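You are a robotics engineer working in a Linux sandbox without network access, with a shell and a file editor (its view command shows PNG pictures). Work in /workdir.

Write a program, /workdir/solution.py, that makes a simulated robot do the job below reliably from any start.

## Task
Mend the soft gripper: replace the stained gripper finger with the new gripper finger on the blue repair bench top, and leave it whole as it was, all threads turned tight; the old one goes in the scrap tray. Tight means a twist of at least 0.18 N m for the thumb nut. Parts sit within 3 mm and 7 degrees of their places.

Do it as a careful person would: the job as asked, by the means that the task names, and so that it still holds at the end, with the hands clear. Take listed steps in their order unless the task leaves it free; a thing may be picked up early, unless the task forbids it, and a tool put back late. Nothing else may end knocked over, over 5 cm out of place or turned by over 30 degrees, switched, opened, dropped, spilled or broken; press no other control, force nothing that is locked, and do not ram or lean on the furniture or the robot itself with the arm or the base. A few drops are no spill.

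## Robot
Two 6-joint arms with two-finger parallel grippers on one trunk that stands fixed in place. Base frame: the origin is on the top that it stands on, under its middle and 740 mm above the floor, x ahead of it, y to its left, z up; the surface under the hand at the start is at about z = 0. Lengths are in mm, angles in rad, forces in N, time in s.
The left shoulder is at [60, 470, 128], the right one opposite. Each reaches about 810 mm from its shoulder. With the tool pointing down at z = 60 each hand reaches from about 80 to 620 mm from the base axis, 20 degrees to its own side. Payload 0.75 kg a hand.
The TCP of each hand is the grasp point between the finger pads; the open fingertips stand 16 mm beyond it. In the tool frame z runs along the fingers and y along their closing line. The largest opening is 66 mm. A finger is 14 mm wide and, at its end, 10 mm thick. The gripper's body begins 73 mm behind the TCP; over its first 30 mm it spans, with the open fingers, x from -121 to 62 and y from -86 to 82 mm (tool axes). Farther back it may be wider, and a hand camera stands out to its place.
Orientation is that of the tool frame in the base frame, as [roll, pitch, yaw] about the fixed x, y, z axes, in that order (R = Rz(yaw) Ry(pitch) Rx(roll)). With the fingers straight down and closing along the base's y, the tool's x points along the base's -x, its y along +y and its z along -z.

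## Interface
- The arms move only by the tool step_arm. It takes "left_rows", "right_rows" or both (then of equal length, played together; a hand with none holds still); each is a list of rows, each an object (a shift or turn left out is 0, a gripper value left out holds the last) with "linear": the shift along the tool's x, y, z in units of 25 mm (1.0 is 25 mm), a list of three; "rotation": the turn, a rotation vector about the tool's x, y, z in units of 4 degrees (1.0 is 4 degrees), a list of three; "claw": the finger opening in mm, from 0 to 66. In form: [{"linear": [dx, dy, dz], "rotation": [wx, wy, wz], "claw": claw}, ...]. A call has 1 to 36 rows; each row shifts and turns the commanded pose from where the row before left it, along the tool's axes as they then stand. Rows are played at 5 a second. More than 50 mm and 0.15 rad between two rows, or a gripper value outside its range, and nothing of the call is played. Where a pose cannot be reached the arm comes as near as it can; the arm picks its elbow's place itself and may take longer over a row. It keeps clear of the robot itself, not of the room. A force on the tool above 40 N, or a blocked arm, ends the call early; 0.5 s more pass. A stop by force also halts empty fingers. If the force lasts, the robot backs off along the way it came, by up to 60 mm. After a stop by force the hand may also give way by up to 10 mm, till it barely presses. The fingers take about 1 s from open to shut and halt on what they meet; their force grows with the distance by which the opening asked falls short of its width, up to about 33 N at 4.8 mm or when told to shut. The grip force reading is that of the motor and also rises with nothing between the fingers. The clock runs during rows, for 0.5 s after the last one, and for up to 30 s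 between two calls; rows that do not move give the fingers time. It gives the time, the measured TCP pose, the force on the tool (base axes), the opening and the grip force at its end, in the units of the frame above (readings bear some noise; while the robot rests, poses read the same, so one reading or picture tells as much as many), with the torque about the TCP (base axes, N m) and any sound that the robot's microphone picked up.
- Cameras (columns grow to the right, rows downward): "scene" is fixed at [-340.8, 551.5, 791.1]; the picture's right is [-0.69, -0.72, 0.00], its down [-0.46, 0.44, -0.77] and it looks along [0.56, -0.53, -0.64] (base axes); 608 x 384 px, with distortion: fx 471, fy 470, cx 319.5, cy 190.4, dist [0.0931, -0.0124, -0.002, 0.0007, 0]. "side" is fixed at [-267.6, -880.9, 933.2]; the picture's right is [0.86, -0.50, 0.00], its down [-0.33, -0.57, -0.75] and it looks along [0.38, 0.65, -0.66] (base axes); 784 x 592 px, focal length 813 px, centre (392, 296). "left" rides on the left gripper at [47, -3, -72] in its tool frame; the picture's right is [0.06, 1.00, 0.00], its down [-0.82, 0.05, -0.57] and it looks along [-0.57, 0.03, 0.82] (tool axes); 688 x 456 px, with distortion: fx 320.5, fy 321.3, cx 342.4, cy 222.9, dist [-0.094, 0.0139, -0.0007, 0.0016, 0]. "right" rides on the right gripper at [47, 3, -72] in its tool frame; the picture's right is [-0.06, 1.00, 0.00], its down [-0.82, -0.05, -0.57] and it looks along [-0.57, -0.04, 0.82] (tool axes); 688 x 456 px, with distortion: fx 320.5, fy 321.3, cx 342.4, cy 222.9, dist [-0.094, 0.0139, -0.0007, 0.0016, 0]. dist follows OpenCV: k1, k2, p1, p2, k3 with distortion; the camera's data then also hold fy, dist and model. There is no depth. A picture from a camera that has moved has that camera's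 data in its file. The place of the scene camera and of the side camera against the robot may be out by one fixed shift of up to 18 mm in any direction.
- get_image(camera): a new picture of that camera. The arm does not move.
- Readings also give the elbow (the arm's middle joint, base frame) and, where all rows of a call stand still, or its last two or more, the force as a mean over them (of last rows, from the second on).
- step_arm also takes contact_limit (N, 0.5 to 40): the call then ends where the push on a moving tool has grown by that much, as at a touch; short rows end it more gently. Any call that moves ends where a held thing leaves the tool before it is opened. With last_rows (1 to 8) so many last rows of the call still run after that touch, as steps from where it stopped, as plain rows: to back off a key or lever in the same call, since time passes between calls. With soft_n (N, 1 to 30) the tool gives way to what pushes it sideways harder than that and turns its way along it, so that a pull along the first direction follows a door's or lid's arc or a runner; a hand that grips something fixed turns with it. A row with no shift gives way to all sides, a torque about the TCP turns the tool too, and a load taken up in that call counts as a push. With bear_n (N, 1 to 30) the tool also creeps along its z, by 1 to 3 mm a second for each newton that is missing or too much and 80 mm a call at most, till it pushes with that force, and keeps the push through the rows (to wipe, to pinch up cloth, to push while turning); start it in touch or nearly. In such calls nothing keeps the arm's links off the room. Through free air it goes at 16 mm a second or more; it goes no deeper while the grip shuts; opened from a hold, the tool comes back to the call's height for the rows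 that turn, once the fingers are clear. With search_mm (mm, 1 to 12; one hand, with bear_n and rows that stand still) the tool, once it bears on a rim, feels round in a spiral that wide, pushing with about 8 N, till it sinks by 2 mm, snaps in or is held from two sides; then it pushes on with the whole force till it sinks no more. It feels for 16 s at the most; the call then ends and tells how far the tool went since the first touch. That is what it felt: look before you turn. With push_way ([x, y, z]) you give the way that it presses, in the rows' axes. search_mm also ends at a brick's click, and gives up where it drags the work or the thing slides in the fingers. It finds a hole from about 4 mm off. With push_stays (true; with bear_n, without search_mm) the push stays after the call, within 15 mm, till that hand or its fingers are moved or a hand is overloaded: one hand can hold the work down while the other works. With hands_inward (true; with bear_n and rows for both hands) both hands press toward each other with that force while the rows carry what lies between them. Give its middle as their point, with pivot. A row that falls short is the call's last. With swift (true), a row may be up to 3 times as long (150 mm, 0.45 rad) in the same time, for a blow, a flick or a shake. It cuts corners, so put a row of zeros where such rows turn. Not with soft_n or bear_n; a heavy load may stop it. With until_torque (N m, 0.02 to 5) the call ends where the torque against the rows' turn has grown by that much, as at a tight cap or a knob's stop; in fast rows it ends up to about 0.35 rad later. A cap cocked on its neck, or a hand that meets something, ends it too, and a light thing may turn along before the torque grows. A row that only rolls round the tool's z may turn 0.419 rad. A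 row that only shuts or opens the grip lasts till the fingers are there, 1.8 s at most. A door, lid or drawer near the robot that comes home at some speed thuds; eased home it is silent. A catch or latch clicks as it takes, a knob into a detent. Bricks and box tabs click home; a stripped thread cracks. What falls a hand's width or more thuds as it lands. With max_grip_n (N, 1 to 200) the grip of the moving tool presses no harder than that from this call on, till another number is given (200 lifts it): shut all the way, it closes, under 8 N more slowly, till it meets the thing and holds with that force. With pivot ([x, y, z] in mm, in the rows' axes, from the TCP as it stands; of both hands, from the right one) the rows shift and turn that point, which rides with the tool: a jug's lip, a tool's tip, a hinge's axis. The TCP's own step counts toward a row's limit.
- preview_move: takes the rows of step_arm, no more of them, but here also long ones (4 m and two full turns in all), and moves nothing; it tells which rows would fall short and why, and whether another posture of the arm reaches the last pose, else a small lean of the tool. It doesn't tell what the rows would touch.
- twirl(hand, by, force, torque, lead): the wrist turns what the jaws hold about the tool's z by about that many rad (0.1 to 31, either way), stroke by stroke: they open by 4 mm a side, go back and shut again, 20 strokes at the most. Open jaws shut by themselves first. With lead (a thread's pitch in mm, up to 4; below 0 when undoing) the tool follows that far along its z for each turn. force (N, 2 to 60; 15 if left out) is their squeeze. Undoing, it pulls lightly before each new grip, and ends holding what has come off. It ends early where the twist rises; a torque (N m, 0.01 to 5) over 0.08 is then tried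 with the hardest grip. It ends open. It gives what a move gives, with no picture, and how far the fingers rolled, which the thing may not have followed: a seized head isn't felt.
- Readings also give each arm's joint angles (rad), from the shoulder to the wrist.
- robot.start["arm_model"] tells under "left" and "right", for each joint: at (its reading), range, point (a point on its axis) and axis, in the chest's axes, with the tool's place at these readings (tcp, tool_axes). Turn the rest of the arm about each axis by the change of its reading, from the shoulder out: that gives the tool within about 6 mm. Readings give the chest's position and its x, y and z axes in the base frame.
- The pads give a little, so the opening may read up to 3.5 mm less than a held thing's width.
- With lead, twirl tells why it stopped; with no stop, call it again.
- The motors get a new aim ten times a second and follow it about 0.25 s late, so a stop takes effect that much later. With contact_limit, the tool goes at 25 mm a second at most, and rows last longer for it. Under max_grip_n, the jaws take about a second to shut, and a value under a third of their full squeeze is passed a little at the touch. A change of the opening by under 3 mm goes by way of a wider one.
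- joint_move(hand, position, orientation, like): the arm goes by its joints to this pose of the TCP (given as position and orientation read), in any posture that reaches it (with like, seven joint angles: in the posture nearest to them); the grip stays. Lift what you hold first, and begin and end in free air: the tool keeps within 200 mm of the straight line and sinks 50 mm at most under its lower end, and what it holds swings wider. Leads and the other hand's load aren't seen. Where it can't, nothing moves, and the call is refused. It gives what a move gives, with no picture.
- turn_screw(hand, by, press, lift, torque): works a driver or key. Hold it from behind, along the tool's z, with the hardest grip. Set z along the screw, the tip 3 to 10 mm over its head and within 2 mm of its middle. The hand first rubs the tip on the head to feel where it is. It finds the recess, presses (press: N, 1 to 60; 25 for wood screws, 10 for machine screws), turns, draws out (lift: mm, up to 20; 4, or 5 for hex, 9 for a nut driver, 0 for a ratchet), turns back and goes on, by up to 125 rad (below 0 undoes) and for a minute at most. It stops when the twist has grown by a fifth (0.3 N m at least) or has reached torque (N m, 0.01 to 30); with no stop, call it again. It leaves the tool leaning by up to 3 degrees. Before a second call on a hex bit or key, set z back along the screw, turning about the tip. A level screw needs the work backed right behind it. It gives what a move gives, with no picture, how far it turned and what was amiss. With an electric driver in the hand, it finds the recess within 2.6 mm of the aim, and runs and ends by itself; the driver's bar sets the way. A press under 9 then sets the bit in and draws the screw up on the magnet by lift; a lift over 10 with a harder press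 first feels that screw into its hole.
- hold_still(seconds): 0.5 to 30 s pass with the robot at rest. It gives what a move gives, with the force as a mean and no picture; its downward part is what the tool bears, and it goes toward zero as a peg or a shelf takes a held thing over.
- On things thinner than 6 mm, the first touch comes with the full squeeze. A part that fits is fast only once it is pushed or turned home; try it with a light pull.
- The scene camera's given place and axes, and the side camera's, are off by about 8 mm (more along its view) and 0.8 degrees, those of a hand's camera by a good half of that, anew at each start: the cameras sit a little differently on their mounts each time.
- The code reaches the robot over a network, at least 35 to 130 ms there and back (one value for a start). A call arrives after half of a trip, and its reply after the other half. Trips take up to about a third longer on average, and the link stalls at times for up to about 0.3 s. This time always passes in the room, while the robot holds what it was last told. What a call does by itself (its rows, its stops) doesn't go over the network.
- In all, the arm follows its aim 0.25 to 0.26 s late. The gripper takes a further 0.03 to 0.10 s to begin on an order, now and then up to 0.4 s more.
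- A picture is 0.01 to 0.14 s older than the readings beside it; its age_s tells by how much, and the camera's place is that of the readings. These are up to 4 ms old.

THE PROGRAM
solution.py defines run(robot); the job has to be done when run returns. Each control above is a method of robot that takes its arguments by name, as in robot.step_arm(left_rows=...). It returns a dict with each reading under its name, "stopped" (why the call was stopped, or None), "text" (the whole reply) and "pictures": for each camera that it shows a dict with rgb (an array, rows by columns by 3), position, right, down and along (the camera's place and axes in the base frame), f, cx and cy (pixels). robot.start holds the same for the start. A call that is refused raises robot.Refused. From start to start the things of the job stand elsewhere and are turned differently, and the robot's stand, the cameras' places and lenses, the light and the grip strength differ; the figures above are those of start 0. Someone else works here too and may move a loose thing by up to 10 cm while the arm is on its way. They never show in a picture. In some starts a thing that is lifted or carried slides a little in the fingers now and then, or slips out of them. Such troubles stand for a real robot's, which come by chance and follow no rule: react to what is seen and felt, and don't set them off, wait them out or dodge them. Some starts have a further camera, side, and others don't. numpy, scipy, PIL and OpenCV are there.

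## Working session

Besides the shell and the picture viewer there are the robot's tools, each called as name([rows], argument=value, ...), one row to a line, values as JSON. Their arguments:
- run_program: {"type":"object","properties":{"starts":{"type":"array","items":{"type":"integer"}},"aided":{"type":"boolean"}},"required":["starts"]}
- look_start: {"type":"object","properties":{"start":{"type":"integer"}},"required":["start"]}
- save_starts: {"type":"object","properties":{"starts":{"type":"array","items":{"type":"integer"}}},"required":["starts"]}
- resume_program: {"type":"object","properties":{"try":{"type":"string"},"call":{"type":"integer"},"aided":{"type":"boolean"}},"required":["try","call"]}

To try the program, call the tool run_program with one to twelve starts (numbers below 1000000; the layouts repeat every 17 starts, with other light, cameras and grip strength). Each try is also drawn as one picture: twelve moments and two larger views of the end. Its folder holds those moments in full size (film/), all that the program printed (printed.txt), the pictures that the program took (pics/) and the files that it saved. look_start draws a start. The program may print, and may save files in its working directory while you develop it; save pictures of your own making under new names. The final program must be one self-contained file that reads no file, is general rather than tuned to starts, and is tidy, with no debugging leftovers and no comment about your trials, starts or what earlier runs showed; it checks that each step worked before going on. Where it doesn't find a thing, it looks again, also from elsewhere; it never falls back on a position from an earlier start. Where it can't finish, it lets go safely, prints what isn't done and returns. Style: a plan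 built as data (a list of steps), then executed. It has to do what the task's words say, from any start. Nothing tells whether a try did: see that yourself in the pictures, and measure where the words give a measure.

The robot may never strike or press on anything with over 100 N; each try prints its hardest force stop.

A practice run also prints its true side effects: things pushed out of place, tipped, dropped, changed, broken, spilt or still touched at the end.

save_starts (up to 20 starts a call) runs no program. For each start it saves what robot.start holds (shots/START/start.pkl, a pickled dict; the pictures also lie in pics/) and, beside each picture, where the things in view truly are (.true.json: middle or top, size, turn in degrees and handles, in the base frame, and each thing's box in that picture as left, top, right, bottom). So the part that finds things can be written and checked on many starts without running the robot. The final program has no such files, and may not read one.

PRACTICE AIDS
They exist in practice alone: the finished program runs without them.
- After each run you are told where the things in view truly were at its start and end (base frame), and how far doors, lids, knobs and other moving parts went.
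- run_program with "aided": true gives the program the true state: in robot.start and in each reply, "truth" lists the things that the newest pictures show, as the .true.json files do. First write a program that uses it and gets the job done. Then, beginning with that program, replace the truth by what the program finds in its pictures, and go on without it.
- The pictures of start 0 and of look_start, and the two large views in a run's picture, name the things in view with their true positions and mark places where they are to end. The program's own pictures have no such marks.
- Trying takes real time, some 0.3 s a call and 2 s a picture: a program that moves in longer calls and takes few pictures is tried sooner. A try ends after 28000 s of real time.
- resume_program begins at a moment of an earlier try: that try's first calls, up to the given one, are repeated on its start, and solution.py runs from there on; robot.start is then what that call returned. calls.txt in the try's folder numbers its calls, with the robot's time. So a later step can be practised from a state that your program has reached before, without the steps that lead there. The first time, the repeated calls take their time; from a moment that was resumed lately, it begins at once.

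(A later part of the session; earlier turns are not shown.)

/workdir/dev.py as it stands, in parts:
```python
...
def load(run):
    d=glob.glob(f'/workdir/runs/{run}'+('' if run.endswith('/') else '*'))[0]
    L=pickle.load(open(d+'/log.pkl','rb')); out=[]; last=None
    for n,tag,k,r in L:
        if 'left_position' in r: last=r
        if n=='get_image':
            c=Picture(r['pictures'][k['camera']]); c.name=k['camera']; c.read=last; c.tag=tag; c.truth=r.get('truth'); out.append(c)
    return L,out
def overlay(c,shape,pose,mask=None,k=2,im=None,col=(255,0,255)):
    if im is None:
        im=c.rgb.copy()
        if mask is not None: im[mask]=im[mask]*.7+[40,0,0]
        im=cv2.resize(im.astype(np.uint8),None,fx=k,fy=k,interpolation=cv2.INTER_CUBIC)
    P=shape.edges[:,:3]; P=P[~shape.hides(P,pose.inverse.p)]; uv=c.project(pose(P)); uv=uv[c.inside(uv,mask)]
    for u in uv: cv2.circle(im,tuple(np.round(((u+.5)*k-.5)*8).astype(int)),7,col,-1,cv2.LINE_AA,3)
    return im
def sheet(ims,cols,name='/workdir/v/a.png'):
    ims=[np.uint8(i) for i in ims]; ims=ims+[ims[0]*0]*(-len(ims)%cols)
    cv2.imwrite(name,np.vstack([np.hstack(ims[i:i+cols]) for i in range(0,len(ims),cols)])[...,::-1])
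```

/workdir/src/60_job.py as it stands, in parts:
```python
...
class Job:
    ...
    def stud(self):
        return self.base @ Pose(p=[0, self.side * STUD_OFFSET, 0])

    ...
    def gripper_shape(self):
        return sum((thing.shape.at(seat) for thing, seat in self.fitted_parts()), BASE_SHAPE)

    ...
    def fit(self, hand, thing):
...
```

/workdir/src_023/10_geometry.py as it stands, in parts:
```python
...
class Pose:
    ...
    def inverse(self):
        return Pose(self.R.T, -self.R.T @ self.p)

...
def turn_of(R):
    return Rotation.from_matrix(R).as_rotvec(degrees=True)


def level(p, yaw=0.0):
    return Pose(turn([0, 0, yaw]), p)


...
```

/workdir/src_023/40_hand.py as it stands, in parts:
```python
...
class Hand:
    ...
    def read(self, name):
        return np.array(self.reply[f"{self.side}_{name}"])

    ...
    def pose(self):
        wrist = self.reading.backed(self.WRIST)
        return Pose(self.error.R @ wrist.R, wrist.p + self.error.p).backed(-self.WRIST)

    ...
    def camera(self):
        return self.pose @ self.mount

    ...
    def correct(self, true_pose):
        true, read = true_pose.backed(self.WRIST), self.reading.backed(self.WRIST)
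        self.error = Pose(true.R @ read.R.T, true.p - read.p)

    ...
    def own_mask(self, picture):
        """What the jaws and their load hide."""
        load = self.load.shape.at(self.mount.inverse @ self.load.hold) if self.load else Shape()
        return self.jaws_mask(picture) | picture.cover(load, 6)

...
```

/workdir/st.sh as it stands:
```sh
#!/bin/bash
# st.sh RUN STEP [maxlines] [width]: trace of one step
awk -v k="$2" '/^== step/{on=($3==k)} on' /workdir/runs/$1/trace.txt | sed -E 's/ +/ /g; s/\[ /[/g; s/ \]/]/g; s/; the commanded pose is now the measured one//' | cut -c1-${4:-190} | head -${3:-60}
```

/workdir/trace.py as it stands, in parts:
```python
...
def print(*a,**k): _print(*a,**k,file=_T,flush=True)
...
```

View /workdir/v/a.png

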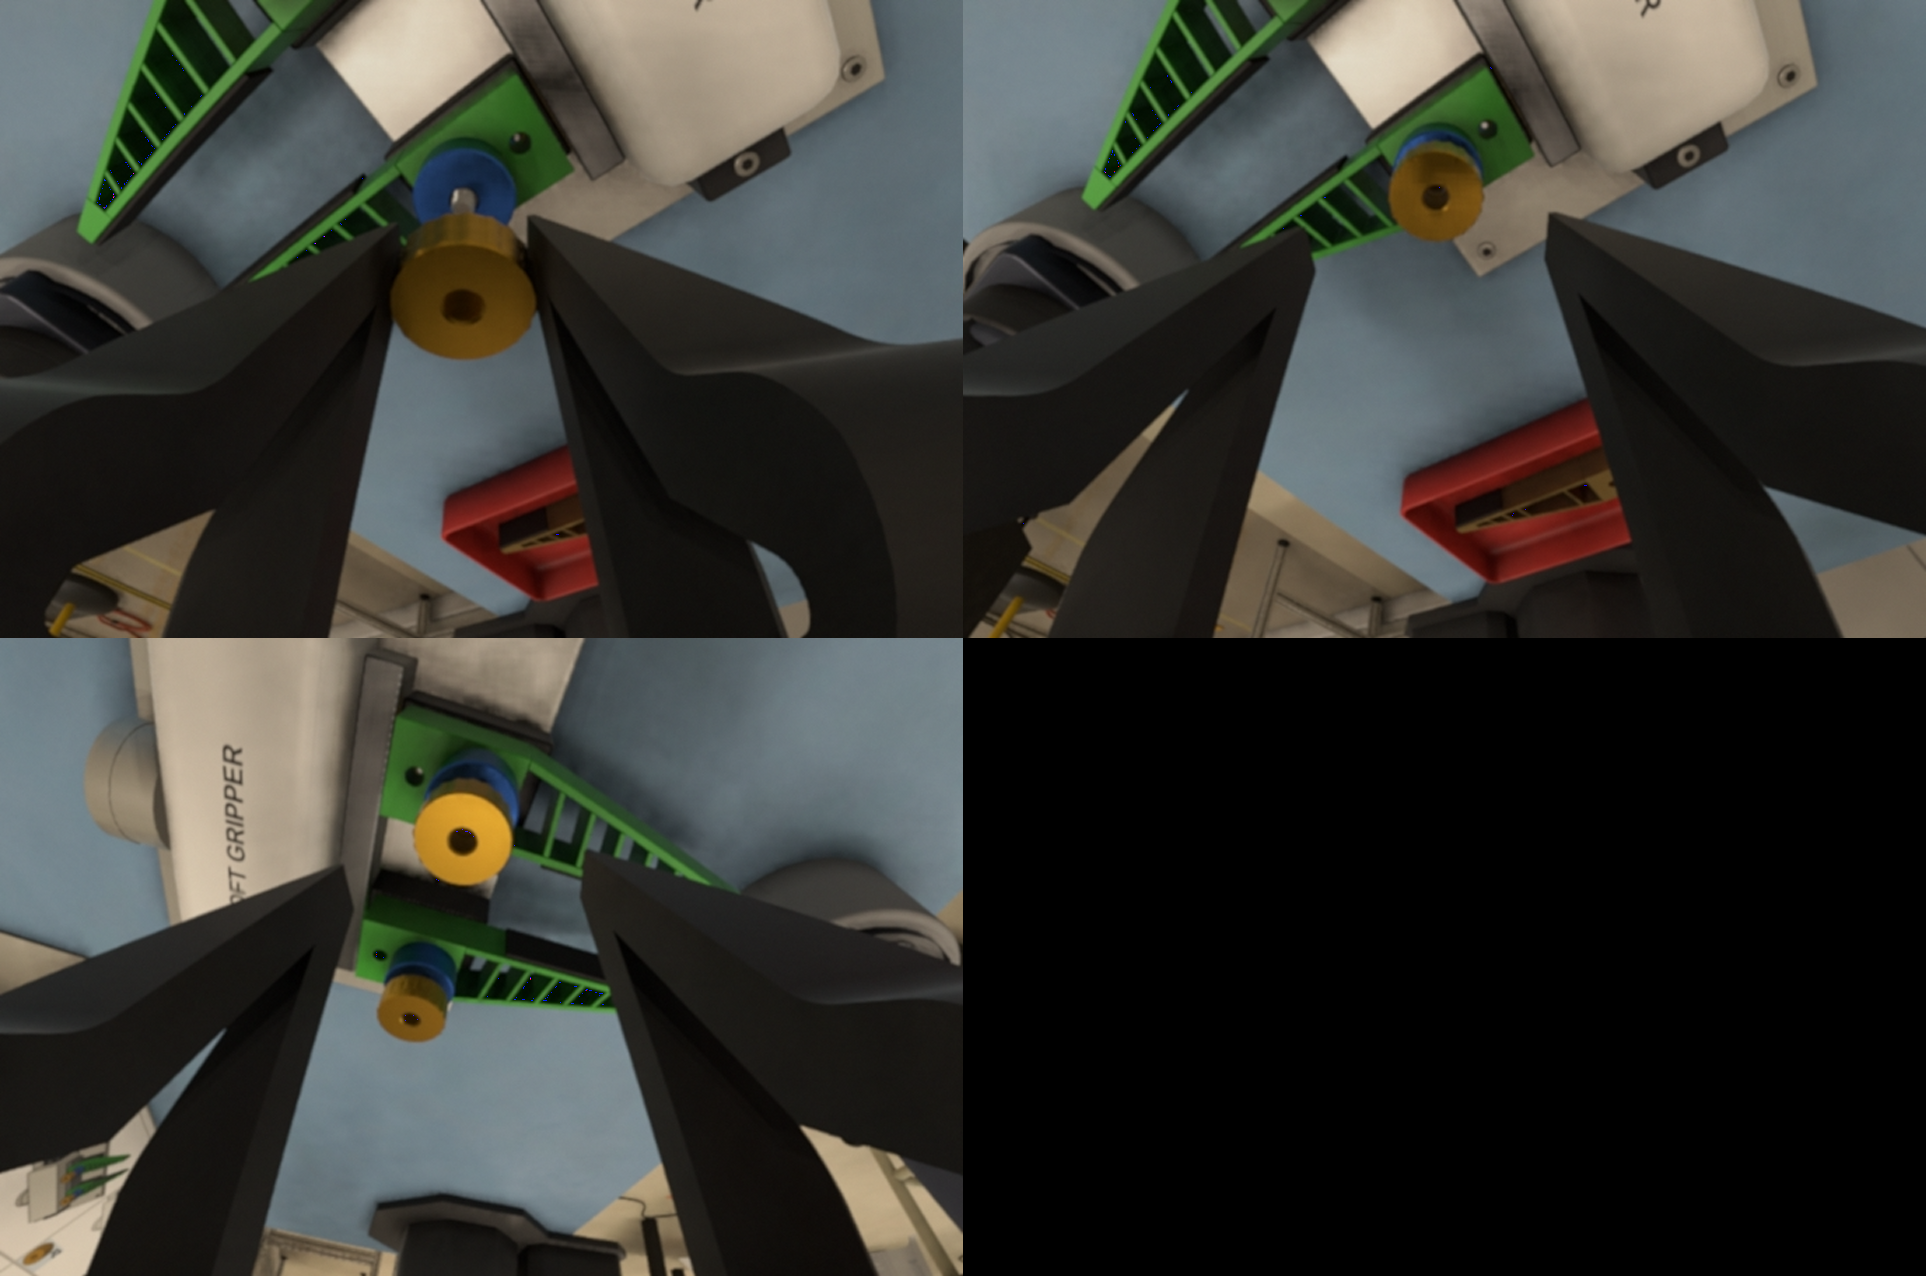

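```bash
cd /workdir && cat > t34.py <<'EOF'
exec(open('dev.py').read())
import sys,types,io
M=types.ModuleType('sol'); sys.modules['sol']=M
for c in (Pose,Shape,Thing,Hand,Job): setattr(M,c.__name__,c)
def job_at(run,k):
    u=pickle.Unpickler(open(f'/workdir/runs/{run}/step{k}.pkl','rb')); u.persistent_load=lambda i:None; return u.load()[0]
if __name__=='__main__':
  ims=[]
  for run,tag,calls in (('023_start121',211,(215,218,219,220)),('023_start120',308,(312,315,316,317))):
    L,P=load(run+'/'); job=job_at(run,14); h=job.hands['right']; e0=h.error
    c=[c for c in P if c.tag==tag][0]; h.reply=c.read; eye=h.camera.inverse
    print('before',turn_of(e0.R),e0.p,'stud',job.stud.p)
    for spread in ([0.7]*3+[2.5]*3,[3,3,4,9,9,9],[3,3,4,14,14,9]):
        h.error=e0; h.reply=c.read
        m=c.fit(job.gripper_shape(),eye@job.base,eye@level(h.pose.p),spread,h.own_mask(c))
        h.correct(job.base@m.pose.inverse@h.mount.inverse)
        out=[]
        for n,t,k,r in L:
            if t in calls: h.reply=r; out.append(h.pose.p-job.stud.p)
        print(round(m.share,2),m.count,turn_of(h.error.R),h.error.p,*out)
        h.reply=c.read
        if spread[3] in (2.5,14): ims.append(overlay(c,job.gripper_shape(),m.pose,h.own_mask(c),k=2)[:520,100:1300])
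  sheet(ims,2)
EOF
python3 t34.py
```

```text
before [-1.39 -4.01  5.87] [-31.79   9.6    0.53] stud [159.88 -37.36   0.  ]
0.56 413 [-1.38 -4.23  5.95] [-31.82   9.36   1.22] [-4.44 -4.83 89.57] [-3.09 -5.55 86.99] [-20.27   0.89  86.64] [-20.37   1.14  86.67]
0.55 413 [-1.35 -4.25  5.87] [-32.3    9.07   1.07] [-4.84 -4.99 89.43] [-3.49 -5.71 86.85] [-20.67   0.74  86.5 ] [-20.77   0.98  86.54]
0.58 417 [-4.58 -1.34  6.04] [-18.56  26.16   1.37] [-0.67  0.33 89.14] [ 0.69 -0.39 86.65] [-16.49   6.05  86.29] [-16.59   6.3   86.29]
before [ 1.7   1.74 -0.21] [ 13.2  -11.72  -0.12] stud [194.01 -42.98   0.  ]
0.53 433 [1.37 2.13 0.07] [ 15.04 -10.23   0.37] [-3.3  -6.07 86.94] [-4.7  -5.27 86.89] [-8.4   0.43 86.78] [-8.5   0.43 86.76]
0.57 421 [-0.78  3.49  0.38] [22.01  0.61  1.93] [-1.1  -2.67 88.28] [-2.5  -1.88 88.24] [-6.22  3.82 88.04] [-6.32  3.82 88.04]
0.52 440 [1.46 2.29 0.1 ] [ 16.54 -10.77   0.71] [-2.37 -6.28 87.28] [-3.78 -5.48 87.23] [-7.48  0.22 87.13] [-7.58  0.22 87.11]
```

View /workdir/v/a.png

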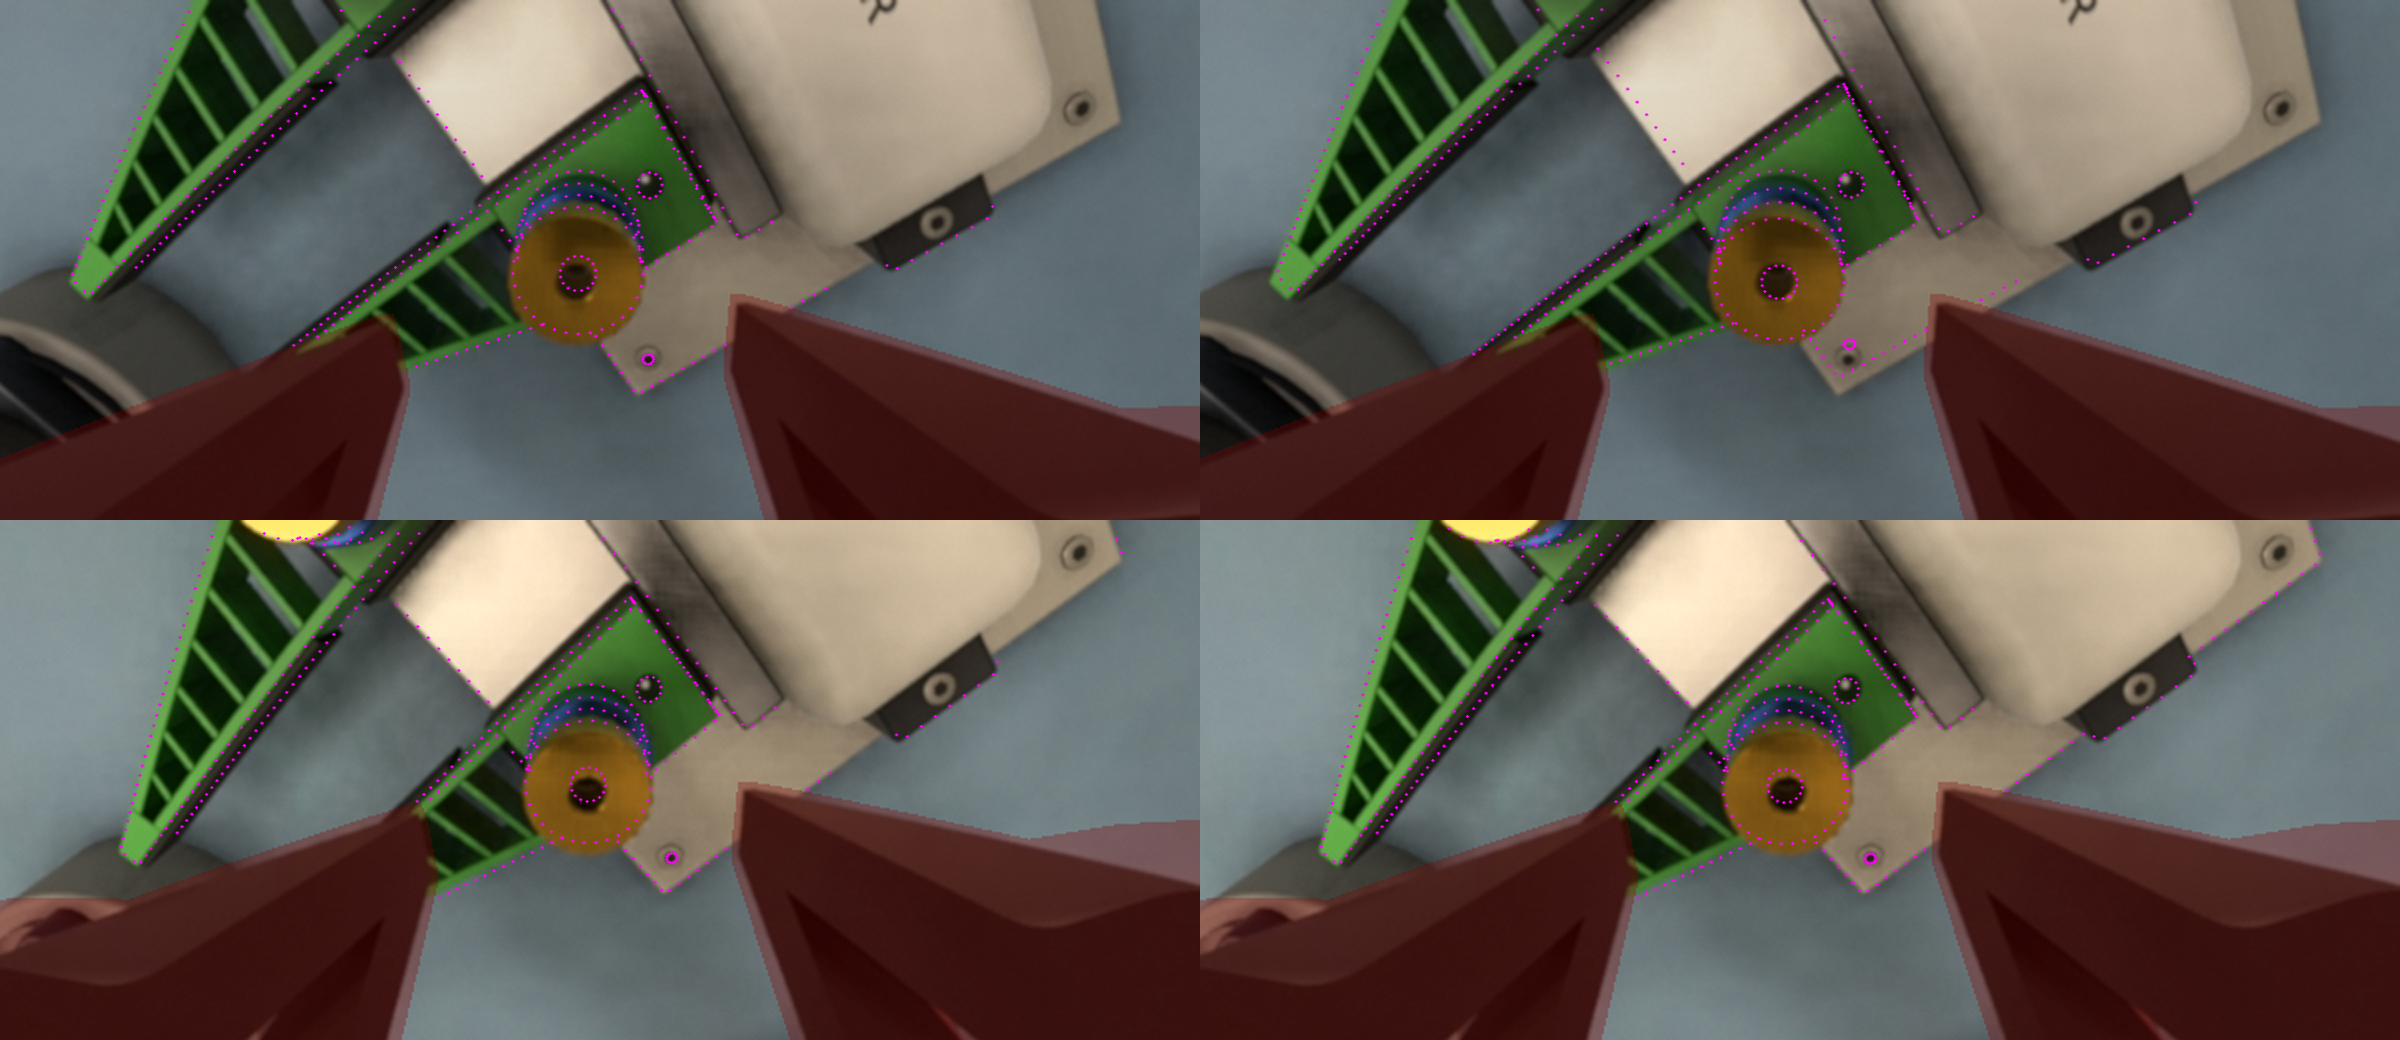

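```bash
cd /workdir && ./st.sh 023_start113 11 900 215 | grep -vE "settle|^ TEXT" | sed -E 's/([0-9]\.[0-9]+\/[0-9]+ ){3,}/… /' | awk '/unreachable/{u++; next} {if(u) print "   (" u " unreachable)"; u=0; print}' | head -120
```

```text
== step 11 call 113 t=214 fit the new finger
 114 220s shift r [250. -290. 220.] gap [2.6 -0.2 1.7] [0.4 -0.6 0.1] F[-1.7 -1.7 -1.] Tz-0.02 w50.8/0
 115 222s shift l [50. 230. 220.] gap [0.7 -5.9 2.4] [-0.4 0.5 0.3] F[0.2 2.7 -0.8] Tz0.00 w66.1/0
 116 222s sight True 0.86/172 [1.6 3.1 2.7] [7.2 -1.7 -4.8]
 116 222s locate new finger … [40.2 218.4 8.2] -90.6 tilt 0.6 
 117 227s shift l [-19.8 218.4 220.] gap [0.1 0.5 1.3] [-0.1 0.3 0.1] F[0.6 2. -0.7] Tz0.04 w66.1/0
 118 227s locate new finger … [36.5 212.2 7.2] -90.3 tilt 0.2 
 119 227s grasp [35.2 164.7 17.] yaw -90 lean 0 open 52 room 40.3
 120 231s jaws 51.99999999999935 [-20.1 216.8 219.1] F[1.5 1.7 0.5] Tz-0.02 w52.0/0
 121 235s shift l [35.1 164.9 130.] gap [-1.3 1.7 -2.5] [0.2 -0.3 -0.6] F[0. 0.2 1.8] Tz-0.01 w52.0/0
 122 237s shift l [35.1 164.9 72.] gap [-1.3 1.9 -0.5] [0.2 -0. 0.4] F[0.3 0.2 1.8] Tz0.03 w52.0/0
 123 237s sight True 0.82/52 0.90/95 [2.3 2.5 4.7] [7.3 1.2 -0.6]
 123 237s locate new finger … [37.7 222.7 12.1] -90.5 tilt 0.5 
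 124 237s grasp [36.2 175.2 21.8] yaw -91 lean 1 open 52 room 44.6
 125 242s shift l [35.9 175.2 53.8] gap [-0.2 0.5 0.] [-0.5 0.3 0.] F[0.5 -0.1 1.6] Tz0.01 w52.0/0
 126 243s shift l [36. 175.2 38.8] gap [0.4 -0.2 0.3] [0.2 0. 0.1] F[0. -0.9 1.5] Tz0.03 w52.0/0
 127 245s lower l [36.2 175.2 21.8] gap [-0.2 1.3 -0.7] [0.2 -0.3 -0.4] F[0.2 0.4 0.5] Tz0.04 w52.0/0
 128 247s jaws 0 [36.7 174.5 21.6] F[-0.6 -0.1 7.4] Tz0.04 w31.2/33
 129 248s shift l [36.7 174.5 39.7] gap [-0.8 -1.7 1.2] [-0.2 0.4 0.1] F[-0.2 -0.6 -3.9] Tz-0.04 w31.2/34
 130 248s locate new finger 0.85/87 [38.2 224.4 29.5] -89.4 tilt 0.6 hold [0.6 0.1 -0.7] [-0.2 0.4] 
 131 251s shift l [178.3 212.9 39.6] gap [3.8 -2.9 -1.2] [0.1 -0.9 0.] F[-1.3 0.5 -1.3] Tz-0.04 w31.2/32
 STOP 132 stopped in row 12 (left hand): the held thing left the tool
 133 254s shift l [178.3 212.9 39.9] gap [-0.5 2.2 -2.5] [0.5 -0.1 8.1] F[-0.2 2.3 1.3] Tz0.02 w0.0/23
 the left hand was stopped on its way
 the new finger is no longer in the jaws
 134 256s jaws 12.0 [177.9 210.3 42.3] F[0. 0.6 1.9] Tz-0.03 w11.9/0
 135 258s shift l [177.9 210.3 130.] gap [-1.1 1.7 4.9] [-0.4 -0.3 -0.3] F[-0.3 -0.5 -2.5] Tz0.00 w11.9/0
 136 259s jaws 66.0 [178.9 208.5 126.5] F[-0.1 -0.5 -2.] Tz-0.02 w65.9/0
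 137 261s shift l [116.7 213.3 220.] gap [0.4 3. -2.8] [-0.4 0.4 0.5] F[0.1 0. -1.7] Tz-0.01 w65.9/0
 138 261s sight True 0.83/381 [1. 3.6 3.] [5.3 -3.3 -2.2]
 138 261s locate new finger … [136.4 233.2 10.3] -36.6 tilt 1.5 
 139 265s shift l [76.4 233.2 220.] gap [-0.9 -1.2 -2.2] [0.6 0. -0.] F[0.6 -2.7 -0.3] Tz-0.01 w65.9/0
 140 265s locate new finger … [135.2 230.4 10.2] -36.5 tilt 1.6 
 141 265s grasp [172.9 201.1 18.3] yaw -37 lean 2 open 52 room 25.5
 142 268s jaws 51.9999999999973 [77.2 235.1 221.9] F[0.6 -1.9 -0.3] Tz-0.04 w52.2/0
 143 271s shift l [173.9 200. 130.] gap [3.5 0.3 4.1] [-0.9 -0.4 -0.3] F[-0.6 1.1 0.2] Tz0.03 w52.2/0
 144 272s shift l [173.9 200. 73.2] gap [0.7 -0.3 -0.5] [-0.4 -0.1 0.1] F[-0.7 0.4 1.4] Tz0.04 w52.2/0
 145 272s locate new finger 0.08/114 NONE 1 
 the new finger is not seen from close by
 146 275s shift l [173.2 200.2 130.] gap [-1.2 0.4 2.5] [0.2 -0.1 0.1] F[0.7 0.1 -2.7] Tz0.01 w52.2/0
 147 276s jaws 66.0 [174.4 199.7 129.3] F[0.8 -2. -0.7] Tz0.03 w66.1/0
 148 278s shift l [75.2 230.4 220.] gap [-1.3 -0.9 1.4] [-0.3 0.3 0.1] F[0.9 -0.3 -1.6] Tz-0.02 w66.1/0
 149 278s locate new finger … [41.5 230.3 6.] -34.9 tilt 2.2 
 150 282s shift l [-18.5 230.3 220.] gap [0.8 -3.5 -0.1] [0.2 0.4 -0.] F[1.1 2.1 -2.6] Tz-0.01 w66.1/0
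 151 282s sight True 0.89/91 [3. 2. 3.] [2.5 -6.7 -4.8]
 151 282s locate new finger … [42.5 232.9 9.5] -34.3 tilt 1.1 
 152 282s grasp [81.2 205.2 18.4] yaw -34 lean 1 open 52 room 38.6
 153 286s jaws 51.99999999999167 [-16.7 237.1 218.2] F[1.3 1.2 -0.5] Tz-0.01 w51.8/0
 154 289s shift l [81.2 204.1 130.] gap [-0.4 -1.2 -4.9] [1. -0.3 0.1] F[-0.8 0.1 2.] Tz-0.02 w51.8/0
 155 290s shift l [81.2 204.1 73.4] gap [0.7 1.1 -0.9] [0.1 -0.2 -0.3] F[0.2 0.1 1.5] Tz0.05 w51.8/0
 156 290s locate new finger … [41.8 236.7 7.5] -36.5 tilt 1.1 
 157 290s grasp [79.4 207.8 16.6] yaw -36 lean 1 open 52 room 42.1
 158 295s shift l [79.5 208.4 48.6] gap [-0.3 -1.5 0.6] [-0.2 0.2 0.2] F[-0.2 -0.8 0.8] Tz-0.06 w51.8/0
 159 296s shift l [79.5 208.1 33.6] gap [0.3 1.1 -0.7] [-0.2 -0. 0.] F[-0.4 -0.4 1.8] Tz-0.03 w51.8/0
 160 298s lower l [79.4 207.8 16.6] gap [0.6 -0.1 0.4] [0.3 -0.1 0.1] F[-1.1 -0.3 2.2] Tz0.03 w51.8/0
 161 299s jaws 0 [79.5 207.7 16.1] F[-0.1 0.7 1.] Tz0.01 w31.2/33
 162 301s shift l [79.5 207.7 40.] gap [-0.6 1.2 0.4] [0.1 -0. 0.] F[0. -0.8 -3.6] Tz-0.01 w31.2/34
 163 301s locate new finger 0.82/84 [40.8 235.4 31.3] -35.4 tilt 0.4 hold [1.2 -0.3 -1.4] [-1.2 -1.2] 
 164 303s shift l [178.3 212.9 39.4] gap [1.3 -1.5 0.1] [-0.3 -0.3 -0.1] F[-1.2 1.8 0.] Tz-0.04 w31.2/33
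 165 305s shift l [178.3 212.9 39.6] gap [-0.4 1.5 -0.1] [0.2 0.2 0.1] F[1.8 -3. -0.9] Tz0.00 w31.2/33
 166 307s shift l [178.7 211.4 118.7] gap [-1.4 2.9 1.4] [-0.4 0.1 -0.1] F[0.3 -1.1 -3.] Tz0.00 w31.2/34
 STOP 167 stopped in row 10 (left hand): the held thing left the tool
 168 310s shift l [182. -44.8 118.7] gap [0. -24.6 11.2] [-1.1 -0.6 -0.2] F[1.3 -3.6 0.3] Tz-0.01 w0.0/25
 the left hand was stopped on its way
 the new finger is no longer in the jaws
 169 311s jaws 12.0 [181.7 -19.2 107.5] F[0. 2. -1.1] Tz-0.02 w12.0/0
 170 313s shift l [181.7 -19.2 130.] gap [-0.4 -0.9 5.9] [-0.7 -0.4 -0.] F[-0.7 -0.7 -2.3] Tz0.01 w12.0/0
 171 314s jaws 66.0 [182.5 -19.4 126.7] F[1.6 -5.7 1.3] Tz-0.01 w65.7/0
 172 317s shift l [121.1 94.2 220.] gap [-0.3 5.5 -11.] [0.9 0.2 0.5] F[0.5 -4.5 0.6] Tz0.00 w65.7/0
 173 317s sight True 0.88/442 [1.1 3.3 2.8] [4.7 -3.4 -3.2]
 173 317s locate new finger … [133.9 124.2 16.5] 13.9 tilt 88.2 
 174 321s shift l [73.9 124.2 220.] gap [0.9 -1.7 -2.9] [0.3 0.3 -0.2] F[0.5 -4. 1.9] Tz-0.01 w65.7/0
 175 321s sight True 0.90/320 [1.6 3.1 3.1] [4.5 -3.7 -3.7]
 175 321s locate new finger … [137. 123.6 12.9] 13.4 tilt 93.8 
 176 321s grasp [183.2 134.6 19.7] yaw 13 lean 0 open 42 room 4.0
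 177 326s jaws 42.09901679501324 [73.7 127.5 222.2] F[0.1 -3.7 1.2] Tz0.03 w41.8/0
 178 328s shift l [183.2 134.6 130.] gap [-0.4 -2.4 -6.8] [1.5 -0. -0.2] F[0. -0.5 1.5] Tz-0.03 w41.8/0
 179 330s shift l [183.2 134.6 74.7] gap [0.1 -0.1 -0.3] [-0. -0.1 -0.2] F[0.5 -0.1 1.8] Tz0.04 w41.8/0
 180 330s sight True 0.67/168 [1.3 2.7 4.8] [5.3 -4.4 -0.5]
 180 330s locate new finger … [136.9 124.4 16.5] 13.5 tilt 92.5 
 181 330s grasp [183.1 135.6 21.2] yaw 14 lean 0 open 41 room 5.5
 182 335s shift l [183.1 135.6 53.2] gap [0.8 1.4 0.9] [0.2 0.1 0.5] F[-0.3 0. 1.1] Tz0.01 w41.8/0
 183 336s shift l [183.1 135.6 38.2] gap [-0.9 -0.3 -1.] [-0.3 0. -0.1] F[-0.5 -0.5 1.8] Tz-0.02 w41.8/0
 184 338s lower l [183.1 135.6 21.2] gap [0.2 -0.6 0.] [0. -0.1 -0.3] F[0.3 -0.6 1.] Tz0.00 w41.8/0
 185 339s jaws 0 [182.2 135.7 20.8] F[0.7 -0.1 6.1] Tz0.05 w19.6/32
 186 341s shift l [182.2 135.7 43.7] gap [-0.6 0.4 2.3] [-0.4 -0.1 -0.1] F[0.7 -0.5 -3.4] Tz0.00 w19.6/33
 187 341s locate new finger 0.86/43 [135.7 122.6 37.1] 14.5 tilt 91.7 hold [1.3 9.5 4.2] [0.5 57.3] 
 189 344s shift l [178.3 212.9 43.9] gap [0.5 1.2 -5.] [0.4 0.3 -0.1] F[1.4 -3.3 -0.7] Tz0.00 w19.6/33
 190 348s shift l [178.3 212.9 53.3] gap [-0.7 -0. 1.9] [0.3 0.1 0.1] F[-3.3 2.5 0.] Tz-0.03 w19.6/33
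 191 349s shift l [175.3 245.1 55.3] gap [-0.4 1.7 0.5] [-0. -0.5 -0.1] F[2.5 -3.8 -1.4] Tz0.00 w19.6/33
 192 349s locate new finger 0.64/41 NONE 1 
 192 349s locate new finger … [134.4 215.1 46.5] 40.2 tilt 37.2 hold [2.5 9.9 5.6] [2. 57.3] 
 193 352s lower l [179.6 241.4 31.3] gap [0.4 -1.6 -3.1] [0.3 -0.1 0.2] F[-1. 1.6 2.7] Tz0.07 w19.9/32
 195 354s jaws 39.9 [179.1 243.6 35.7] F[0.4 -1. 3.1] Tz-0.01 w38.9/0
 196 357s shift l [203.7 218.1 63.3] gap [-0.9 -0.7 -1.7] [0.3 0.5 -0.1] F[-1.6 2.5 0.7] Tz0.02 w39.6/0
 197 359s shift l [204.6 218.7 130.] gap [-1.2 0.4 2.6] [-0.5 -0.7 0.3] F[-0.5 -0.7 -2.] Tz-0.01 w39.6/0
 198 364s shift l [77.9 215. 220.] gap [-0.7 1.3 -4.5] [-0. 1.1 -0.5] F[-0.2 -3.2 2.3] Tz0.05 w39.6/0
 199 364s locate new finger … [144.1 235.3 14.2] 36.9 tilt 98.7 
 200 364s grasp [181.6 263.6 11.6] yaw 37 lean 0 open 45 room 70.9
 201 367s jaws 44.6801568917064 [78.5 213.7 223.9] F[0.3 -3.3 2.1] Tz0.01 w44.8/0
 202 369s shift l [181.6 263.6 130.] gap [2. -1.5 -4.1] [1. -0. 0.3] F[-1.2 0.8 2.3] Tz0.01 w44.8/0
 203 371s shift l [181.6 263.6 66.6] gap [-0.3 0.6 -1.] [0.2 -0.1 0.4] F[-0.9 -0.7 1.8] Tz0.03 w44.8/0
 204 371s locate new finger … [136.7 236.6 16.8] 37.8 tilt 92.1 
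 205 371s grasp [174.2 265.7 19.8] yaw 38 lean 0 open 41 room 73.0
 206 374s jaws 41.136647659965405 [181.6 263.7 65.9] F[-0.5 -0.7 0.6] Tz0.00 w40.6/0
 207 376s shift l [174.2 265.7 51.8] gap [-1.7 -0.3 1.4] [-0.4 -0. -0.] F[0.2 0.5 1.4] Tz0.01 w40.6/0
 208 378s shift l [174.2 265.7 36.8] gap [2.2 -0.1 0.4] [0.2 -0.1 -0.3] F[0.1 -0.5 1.5] Tz0.03 w40.6/0
 209 379s shift l [174.2 265.7 36.8] gap [-1.1 -0.9 0.3] [0.1 -0.1 0.2] F[-2.2 2.5 -0.7] Tz-0.02 w40.6/0
 210 380s lower l [174.2 265.7 19.8] gap [-0.5 0.2 -1.4] [-0.1 0.1 -0.] F[0.3 0.2 1.] Tz0.06 w40.6/0
 211 382s jaws 0 [174.3 265.4 20.7] F[0.3 0.3 6.8] Tz0.07 w20.0/32
 212 383s shift l [174.3 265.4 42.1] gap [0.5 -0.1 0.8] [0.2 0.1 -0.1] F[0.7 0.2 -2.1] Tz-0.03 w20.0/33
 213 383s locate new finger 0.84/44 [134.4 234.5 37.1] 37.7 tilt 91.6 hold [2.7 9.7 4.7] [-0.3 57.3] 
 215 386s shift l [178.3 212.9 41.5] gap [-0.4 -0.4 1.2] [-0.3 -0.1 -0.2] F[-0.8 3.1 0.] Tz-0.01 w20.0/33
 216 387s shift l [178.8 213.3 53.5] gap [-1. 1.8 0.7] [-0.1 -0.1 0.1] F[0.9 0. -3.1] Tz0.00 w20.0/33
 217 391s shift l [178.3 212.9 53.5] gap [0.4 -0.5 -1.3] [0.5 0.5 0.4] F[-2. 2.3 0.2] Tz-0.03 w20.0/33
 218 392s shift l [159.8 258.7 55.5] gap [1.1 1.1 0.8] [-0.1 -0.4 -0.] F[2. -3.1 -3.4] Tz0.02 w20.0/33
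 219 392s locate new finger 0.87/41 [137.3 211.7 52.4] 69.7 tilt 38.0 hold [3.1 9.8 4.4] [-0. 57.3] 
 220 395s lower l [159.7 259.1 31.5] gap [-0.8 -0.2 -2.9] [0.2 0.2 -0.3] F[0.4 -0.9 0.4] Tz-0.05 w20.0/34
 222 397s jaws 40.0 [160.1 259.7 35.3] F[0.1 -0.2 -0.6] Tz0.04 w40.0/0
 223 400s shift l [193.1 246.6 63.1] gap [-0.7 1.9 -3.5] [0.7 0.3 -0.] F[-1.8 1.7 0.] Tz0.03 w39.7/0
```

```bash
cd /workdir && ls && wc -l src/*.py && cat src/10_geometry.py src/20_models.py
```

```text
MV.pkl
NOM.pkl
V.pkl
build.sh
cs.pkl
dev.py
devlog.py
e.py
e1.py
e2.py
e3.py
e4.py
e5.py
e6.py
e7.py
e8.py
e9.py
ed.py
inj.py
ins.sh
kp.py
lagan.py
mk.sh
mont.py
pics
raw.py
runs
shots
solution.py
src
src_014
src_019
src_022
src_023
st.sh
start0
sum.sh
t1.py
t10.py
t11.py
t12.py
t13.py
t14.py
t15.py
t16.py
t17.py
t18.py
t19.py
t2.py
t20.py
t21.py
t22.py
t23.py
t24.py
t25.py
t26.py
t27.py
t28.py
t29.py
t3.py
t30.py
t31.py
t32.py
t33.py
t34.py
t4.py
t5.py
t6.py
t7.py
t8.py
t9.py
tr.sh
trace.py
trk.py
v
vl.py
x.py
xc.py
xlib.py
xp.sh
   92 src/10_geometry.py
  148 src/20_models.py
  203 src/30_vision.py
  244 src/40_hand.py
  127 src/50_things.py
  638 src/60_job.py
   68 src/70_plan.py
 1520 total
"""Replaces the stained finger of the soft gripper with the new one.

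Things are located by fitting edge models to the hand cameras' pictures. The soft gripper itself serves as the
reference that tells where each hand truly is; the jaws in the picture tell how each camera sits on its hand.
"""
from contextlib import contextmanager, suppress
from dataclasses import dataclass
from functools import cached_property
from itertools import permutations, product
from typing import Callable, NamedTuple

import cv2
import numpy as np
from scipy.spatial import ConvexHull
from scipy.spatial.transform import Rotation

RANDOM = np.random.default_rng(0)


# ------------------------------------------------------------------------------------------------ geometry

class Pose:
    """A rigid transform: the axes R and the origin p of one frame in another."""

    def __init__(self, R=np.eye(3), p=(0, 0, 0)):
        self.R, self.p = np.array(R, float), np.array(p, float)

    def __matmul__(self, other):
        return Pose(self.R @ other.R, self(other.p))

    def __call__(self, points):
        return np.asarray(points, float) @ self.R.T + self.p

    @property
    def inverse(self):
        return Pose(self.R.T, -self.R.T @ self.p)

    @property
    def yaw(self):
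        return heading(self.R[:, 0])

    def moved(self, shift):
        return Pose(self.R, self.p + shift)

    def raised(self, height):
        return self.moved([0, 0, height])

    def at_height(self, height):
        return self.raised(height - self.p[2])

    def backed(self, distance):
        return self @ Pose(p=[0, 0, -distance])

    def turned_about(self, point, degrees):
        """This pose, turned about a point and axes of the frame that it is given in."""
        R = turn(degrees)
        return Pose(R, point - R @ point) @ self


def turn(degrees):
    return Rotation.from_rotvec(degrees, degrees=True).as_matrix()


def turn_of(R):
    return Rotation.from_matrix(R).as_rotvec(degrees=True)


def level(p, yaw=0.0):
    return Pose(turn([0, 0, yaw]), p)


def downward(p, yaw=0.0):
    """A tool pose with the fingers straight down; at yaw 0 its camera looks ahead."""
    return level(p, yaw) @ Pose(np.diag([-1, 1, -1]))


def norm(v):
    return np.linalg.norm(v, axis=-1)


def heading(v):
    return np.degrees(np.arctan2(v[1], v[0]))


def slope(v):
    """How far a unit vector leans from the vertical, in degrees."""
    return np.degrees(np.arccos(np.clip(v[2], -1, 1)))


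def wrapped(degrees):
    return (degrees + 180) % 360 - 180


# ------------------------------------------------------------------------------------------------ shapes

def line(a, b, spacing=4.0):
    """Samples of a straight edge, as rows of point and tangent."""
    a, b = np.array(a, float), np.array(b, float)
    count = max(2, round(norm(b - a) / spacing))
    points = a + np.outer((np.arange(count) + 0.5) / count, b - a)
    return np.hstack([points, np.tile((b - a) / norm(b - a), (count, 1))])


def path(corners, z, spacing=4.0):
    return np.vstack([line((*a, z), (*b, z), spacing) for a, b in zip(corners, corners[1:])])


def ring(x, y, z, radius, count=12):
    a = np.arange(count) * 2 * np.pi / count
    return np.c_[x + radius * np.cos(a), y + radius * np.sin(a), z + 0 * a, -np.sin(a), np.cos(a), 0 * a]


def prism(outline, low, high):
    """The corners of an upright convex solid."""
    return np.array([(x, y, z) for z in (low, high) for x, y in outline], float)


def box(x0, x1, y0, y1, low, high):
    return prism([(x0, y0), (x1, y0), (x1, y1), (x0, y1)], low, high)


def drum(x, y, radius, low, high):
    return prism(ring(x, y, 0, radius, 16)[:, :2], low, high)


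class Shape:
    """Edges to look for, and the convex solids that may hide them."""

    def __init__(self, edges=(), solids=()):
        self.edges = np.vstack([np.zeros((0, 6)), *edges])
        self.solids = list(solids)

    def __add__(self, other):
        return Shape([self.edges, other.edges], self.solids + other.solids)

    def at(self, pose):
        return Shape([np.hstack([pose(self.edges[:, :3]), self.edges[:, 3:] @ pose.R.T])],
                     [pose(corners) for corners in self.solids])

    @property
    def corners(self):
        return np.vstack(self.solids)

    @cached_property
    def faces(self):
        return [ConvexHull(corners).equations for corners in self.solids]

    @cached_property
    def footprints(self):
        return [ConvexHull(corners[:, :2]).equations for corners in self.solids]

    def clearance(self, points):
        """Roughly, how near these points come to the solids."""
        return min((np.atleast_2d(points) @ f[:, :3].T + f[:, 3]).max(1).min() for f in self.faces)

    def lift_over(self, points, near):
        """How far these points have to be raised to be above the bench, and above the solids that near to them."""
        tops = np.zeros(len(points))
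        for corners, sides in zip(self.solids, self.footprints):
            over = (points[:, :2] @ sides[:, :2].T + sides[:, 2]).max(1) < near
            tops[over] = np.maximum(tops[over], corners[:, 2].max())
        return (tops - points[:, 2]).max()

    def hides(self, points, eye):
        hidden = np.zeros(len(points), bool)
        for faces in self.faces:
            inside = -(points @ faces[:, :3].T + faces[:, 3] + 0.5)
            rate = (eye - points) @ faces[:, :3].T + 1e-9
            enters = np.where(rate < 0, inside / rate, 0).max(1)
            hidden |= np.maximum(enters, 0) < np.where(rate > 0, inside / rate, 1).min(1)
        return hidden


def jaws_shape(opening):
    """The outline of the robot's own jaws, in the tool frame."""
    corners = dict(tip=(8.4, 0.4, 16.8), heel=(-1.7, 0.0, 15.9), back=(17.5, 22.1, -30.5), root=(-24.3, 6.3, -48.3),
                   a=(6.1, 3.6, -21.5), b=(10.2, 6.1, -43.5), c=(16.8, 7.2, -50.5), d=(16.9, 8.3, -55.5),
                   e=(2.9, 8.0, -55.7))
    edges = [("tip", "back", 2), ("tip", "heel", 1.2), ("heel", "root", 2), ("a", "b", 2), ("b", "c", 1),
             ("d", "e", 1.5)]
    blade = [corners[k] for k in ("tip", "heel", "back", "root")] + [(-27, 6, -56), (-27, 25, -56), (22, 4, -34)]
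    knuckle = [(x, y, z) for x, z in ((21, -32), (27, -42), (27, -56), (-27, -56)) for y in (6, 28)]
    shape = Shape()
    for side in (-1, 1):
        def placed(points):
            return (np.array(points) + [0, opening / 2, 0]) * [1, side, 1]
        shape += Shape([line(placed(corners[a]), placed(corners[b]), spacing) for a, b, spacing in edges],
                       [placed(blade), placed(knuckle)])
    return shape


def hand_hull(opening):
    """Points on the room that the jaws and the front of the gripper's body take up, in the tool frame."""
    heights = np.arange(16, -56, -4)
    widths = np.interp(heights, (-48, -30, 16), (27, 18, 7))
    depths = np.interp(heights, (-45, -30, 0, 16), (28, 22, 12, 10))
    jaws = [(a * width, side * (opening / 2 + b * depth), z) for z, width, depth in zip(heights, widths, depths)
            for a in (-1, 0, 1) for b in (0, 0.3, 0.65, 1) for side in (-1, 1)]
    return np.array(jaws + list(product(np.linspace(-121, 62, 10), np.linspace(-86, 86, 9), [-73])))


def finger_shape():
    """A gripper finger: the origin lies under its stud hole, the tip along -x, the gripping face toward +y."""
    outline = [(-115, 16), (28, 16), (28, -16), (-14, -16), (-115, 10), (-115, 16)]
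    edges = [line((x, y, 0), (x, y, 20)) for x, y in ((28, 16), (28, -16))]
    for z in (0, 20):
        edges += [path(outline, z, 3), ring(0, 0, z, 3.5, 16), ring(19, 0, z, 2.8, 12),
                  line((-15, -12, z), (-15, 12, z), 3)]
    return Shape(edges, [prism(outline[:-1], 0, 20)])


def tray_shape():
    edges, solids = [], [box(-90, 90, -60, 60, 0, 4)]
    for side in (-1, 1):
        edges += [line((-80, 64 * side, 29), (80, 64 * side, 29)), line((94 * side, -50, 29), (94 * side, 50, 29))]
        solids += [box(-94, 94, 59 * side, 64 * side, 0, 29), box(89 * side, 94 * side, -64, 64, 0, 29)]
    return Shape(edges, solids)


def base_shape():
    """The soft gripper without its fingers: the origin lies on the bench between the studs, the housing along +x."""
    edges = [path([(-21.5, -104.5), (142.6, -104.5), (142.6, 104.5), (-21.5, 104.5), (-21.5, -104.5)], 7.7),
             path([(41.9, -65.9), (31.2, -65.9), (31.2, 65.9), (41.9, 65.9)], 35.7)]
    solids = [box(-21.5, 142.6, -104.5, 104.5, 0, 7.7), box(42, 112, -78, 78, 8, 62), box(31.2, 42, -66, 66, 8, 35.7),
              box(112, 136, -20, 20, 14, 54)]
    for side in (-1, 1):
        edges += [ring(x, 94 * side, 10, 1.8) for x in (-11, 132)]
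        edges += [path([(61, 80 * side), (61, 93.8 * side), (90, 93.8 * side), (90, 80 * side)], 38.6)]
        solids += [box(-22, 28, 21 * side, 55 * side, 8, 30), box(61, 90, 78 * side, 93.8 * side, 8, 38.6),
                   drum(0, STUD_OFFSET * side, 3, 30, STUD_TOP)]
    return Shape(edges, solids)


STUD_OFFSET, STUD_TOP, PITCH = 38.0, 72.0, 1.0
MIRROR = Pose(np.diag([1, -1, 1]))
NUT_SHAPE = Shape([ring(0, 0, z, 12.7, 32) for z in (6, 16)] + [ring(0, 0, z, 7.6, 20) for z in (0, 6)]
                  + [ring(0, 0, z, 3.5, 16) for z in (0, 16)], [drum(0, 0, 12.6, 6, 16), drum(0, 0, 7.6, 0, 8)])
COLLAR_SHAPE = Shape([ring(0, 0, z, radius, count) for z in (0, 14) for radius, count in ((13.7, 32), (3.6, 16))],
                     [drum(0, 0, 13.6, 0, 14)])
FINGER_SHAPE, TRAY_SHAPE, BASE_SHAPE = finger_shape(), tray_shape(), base_shape()
```

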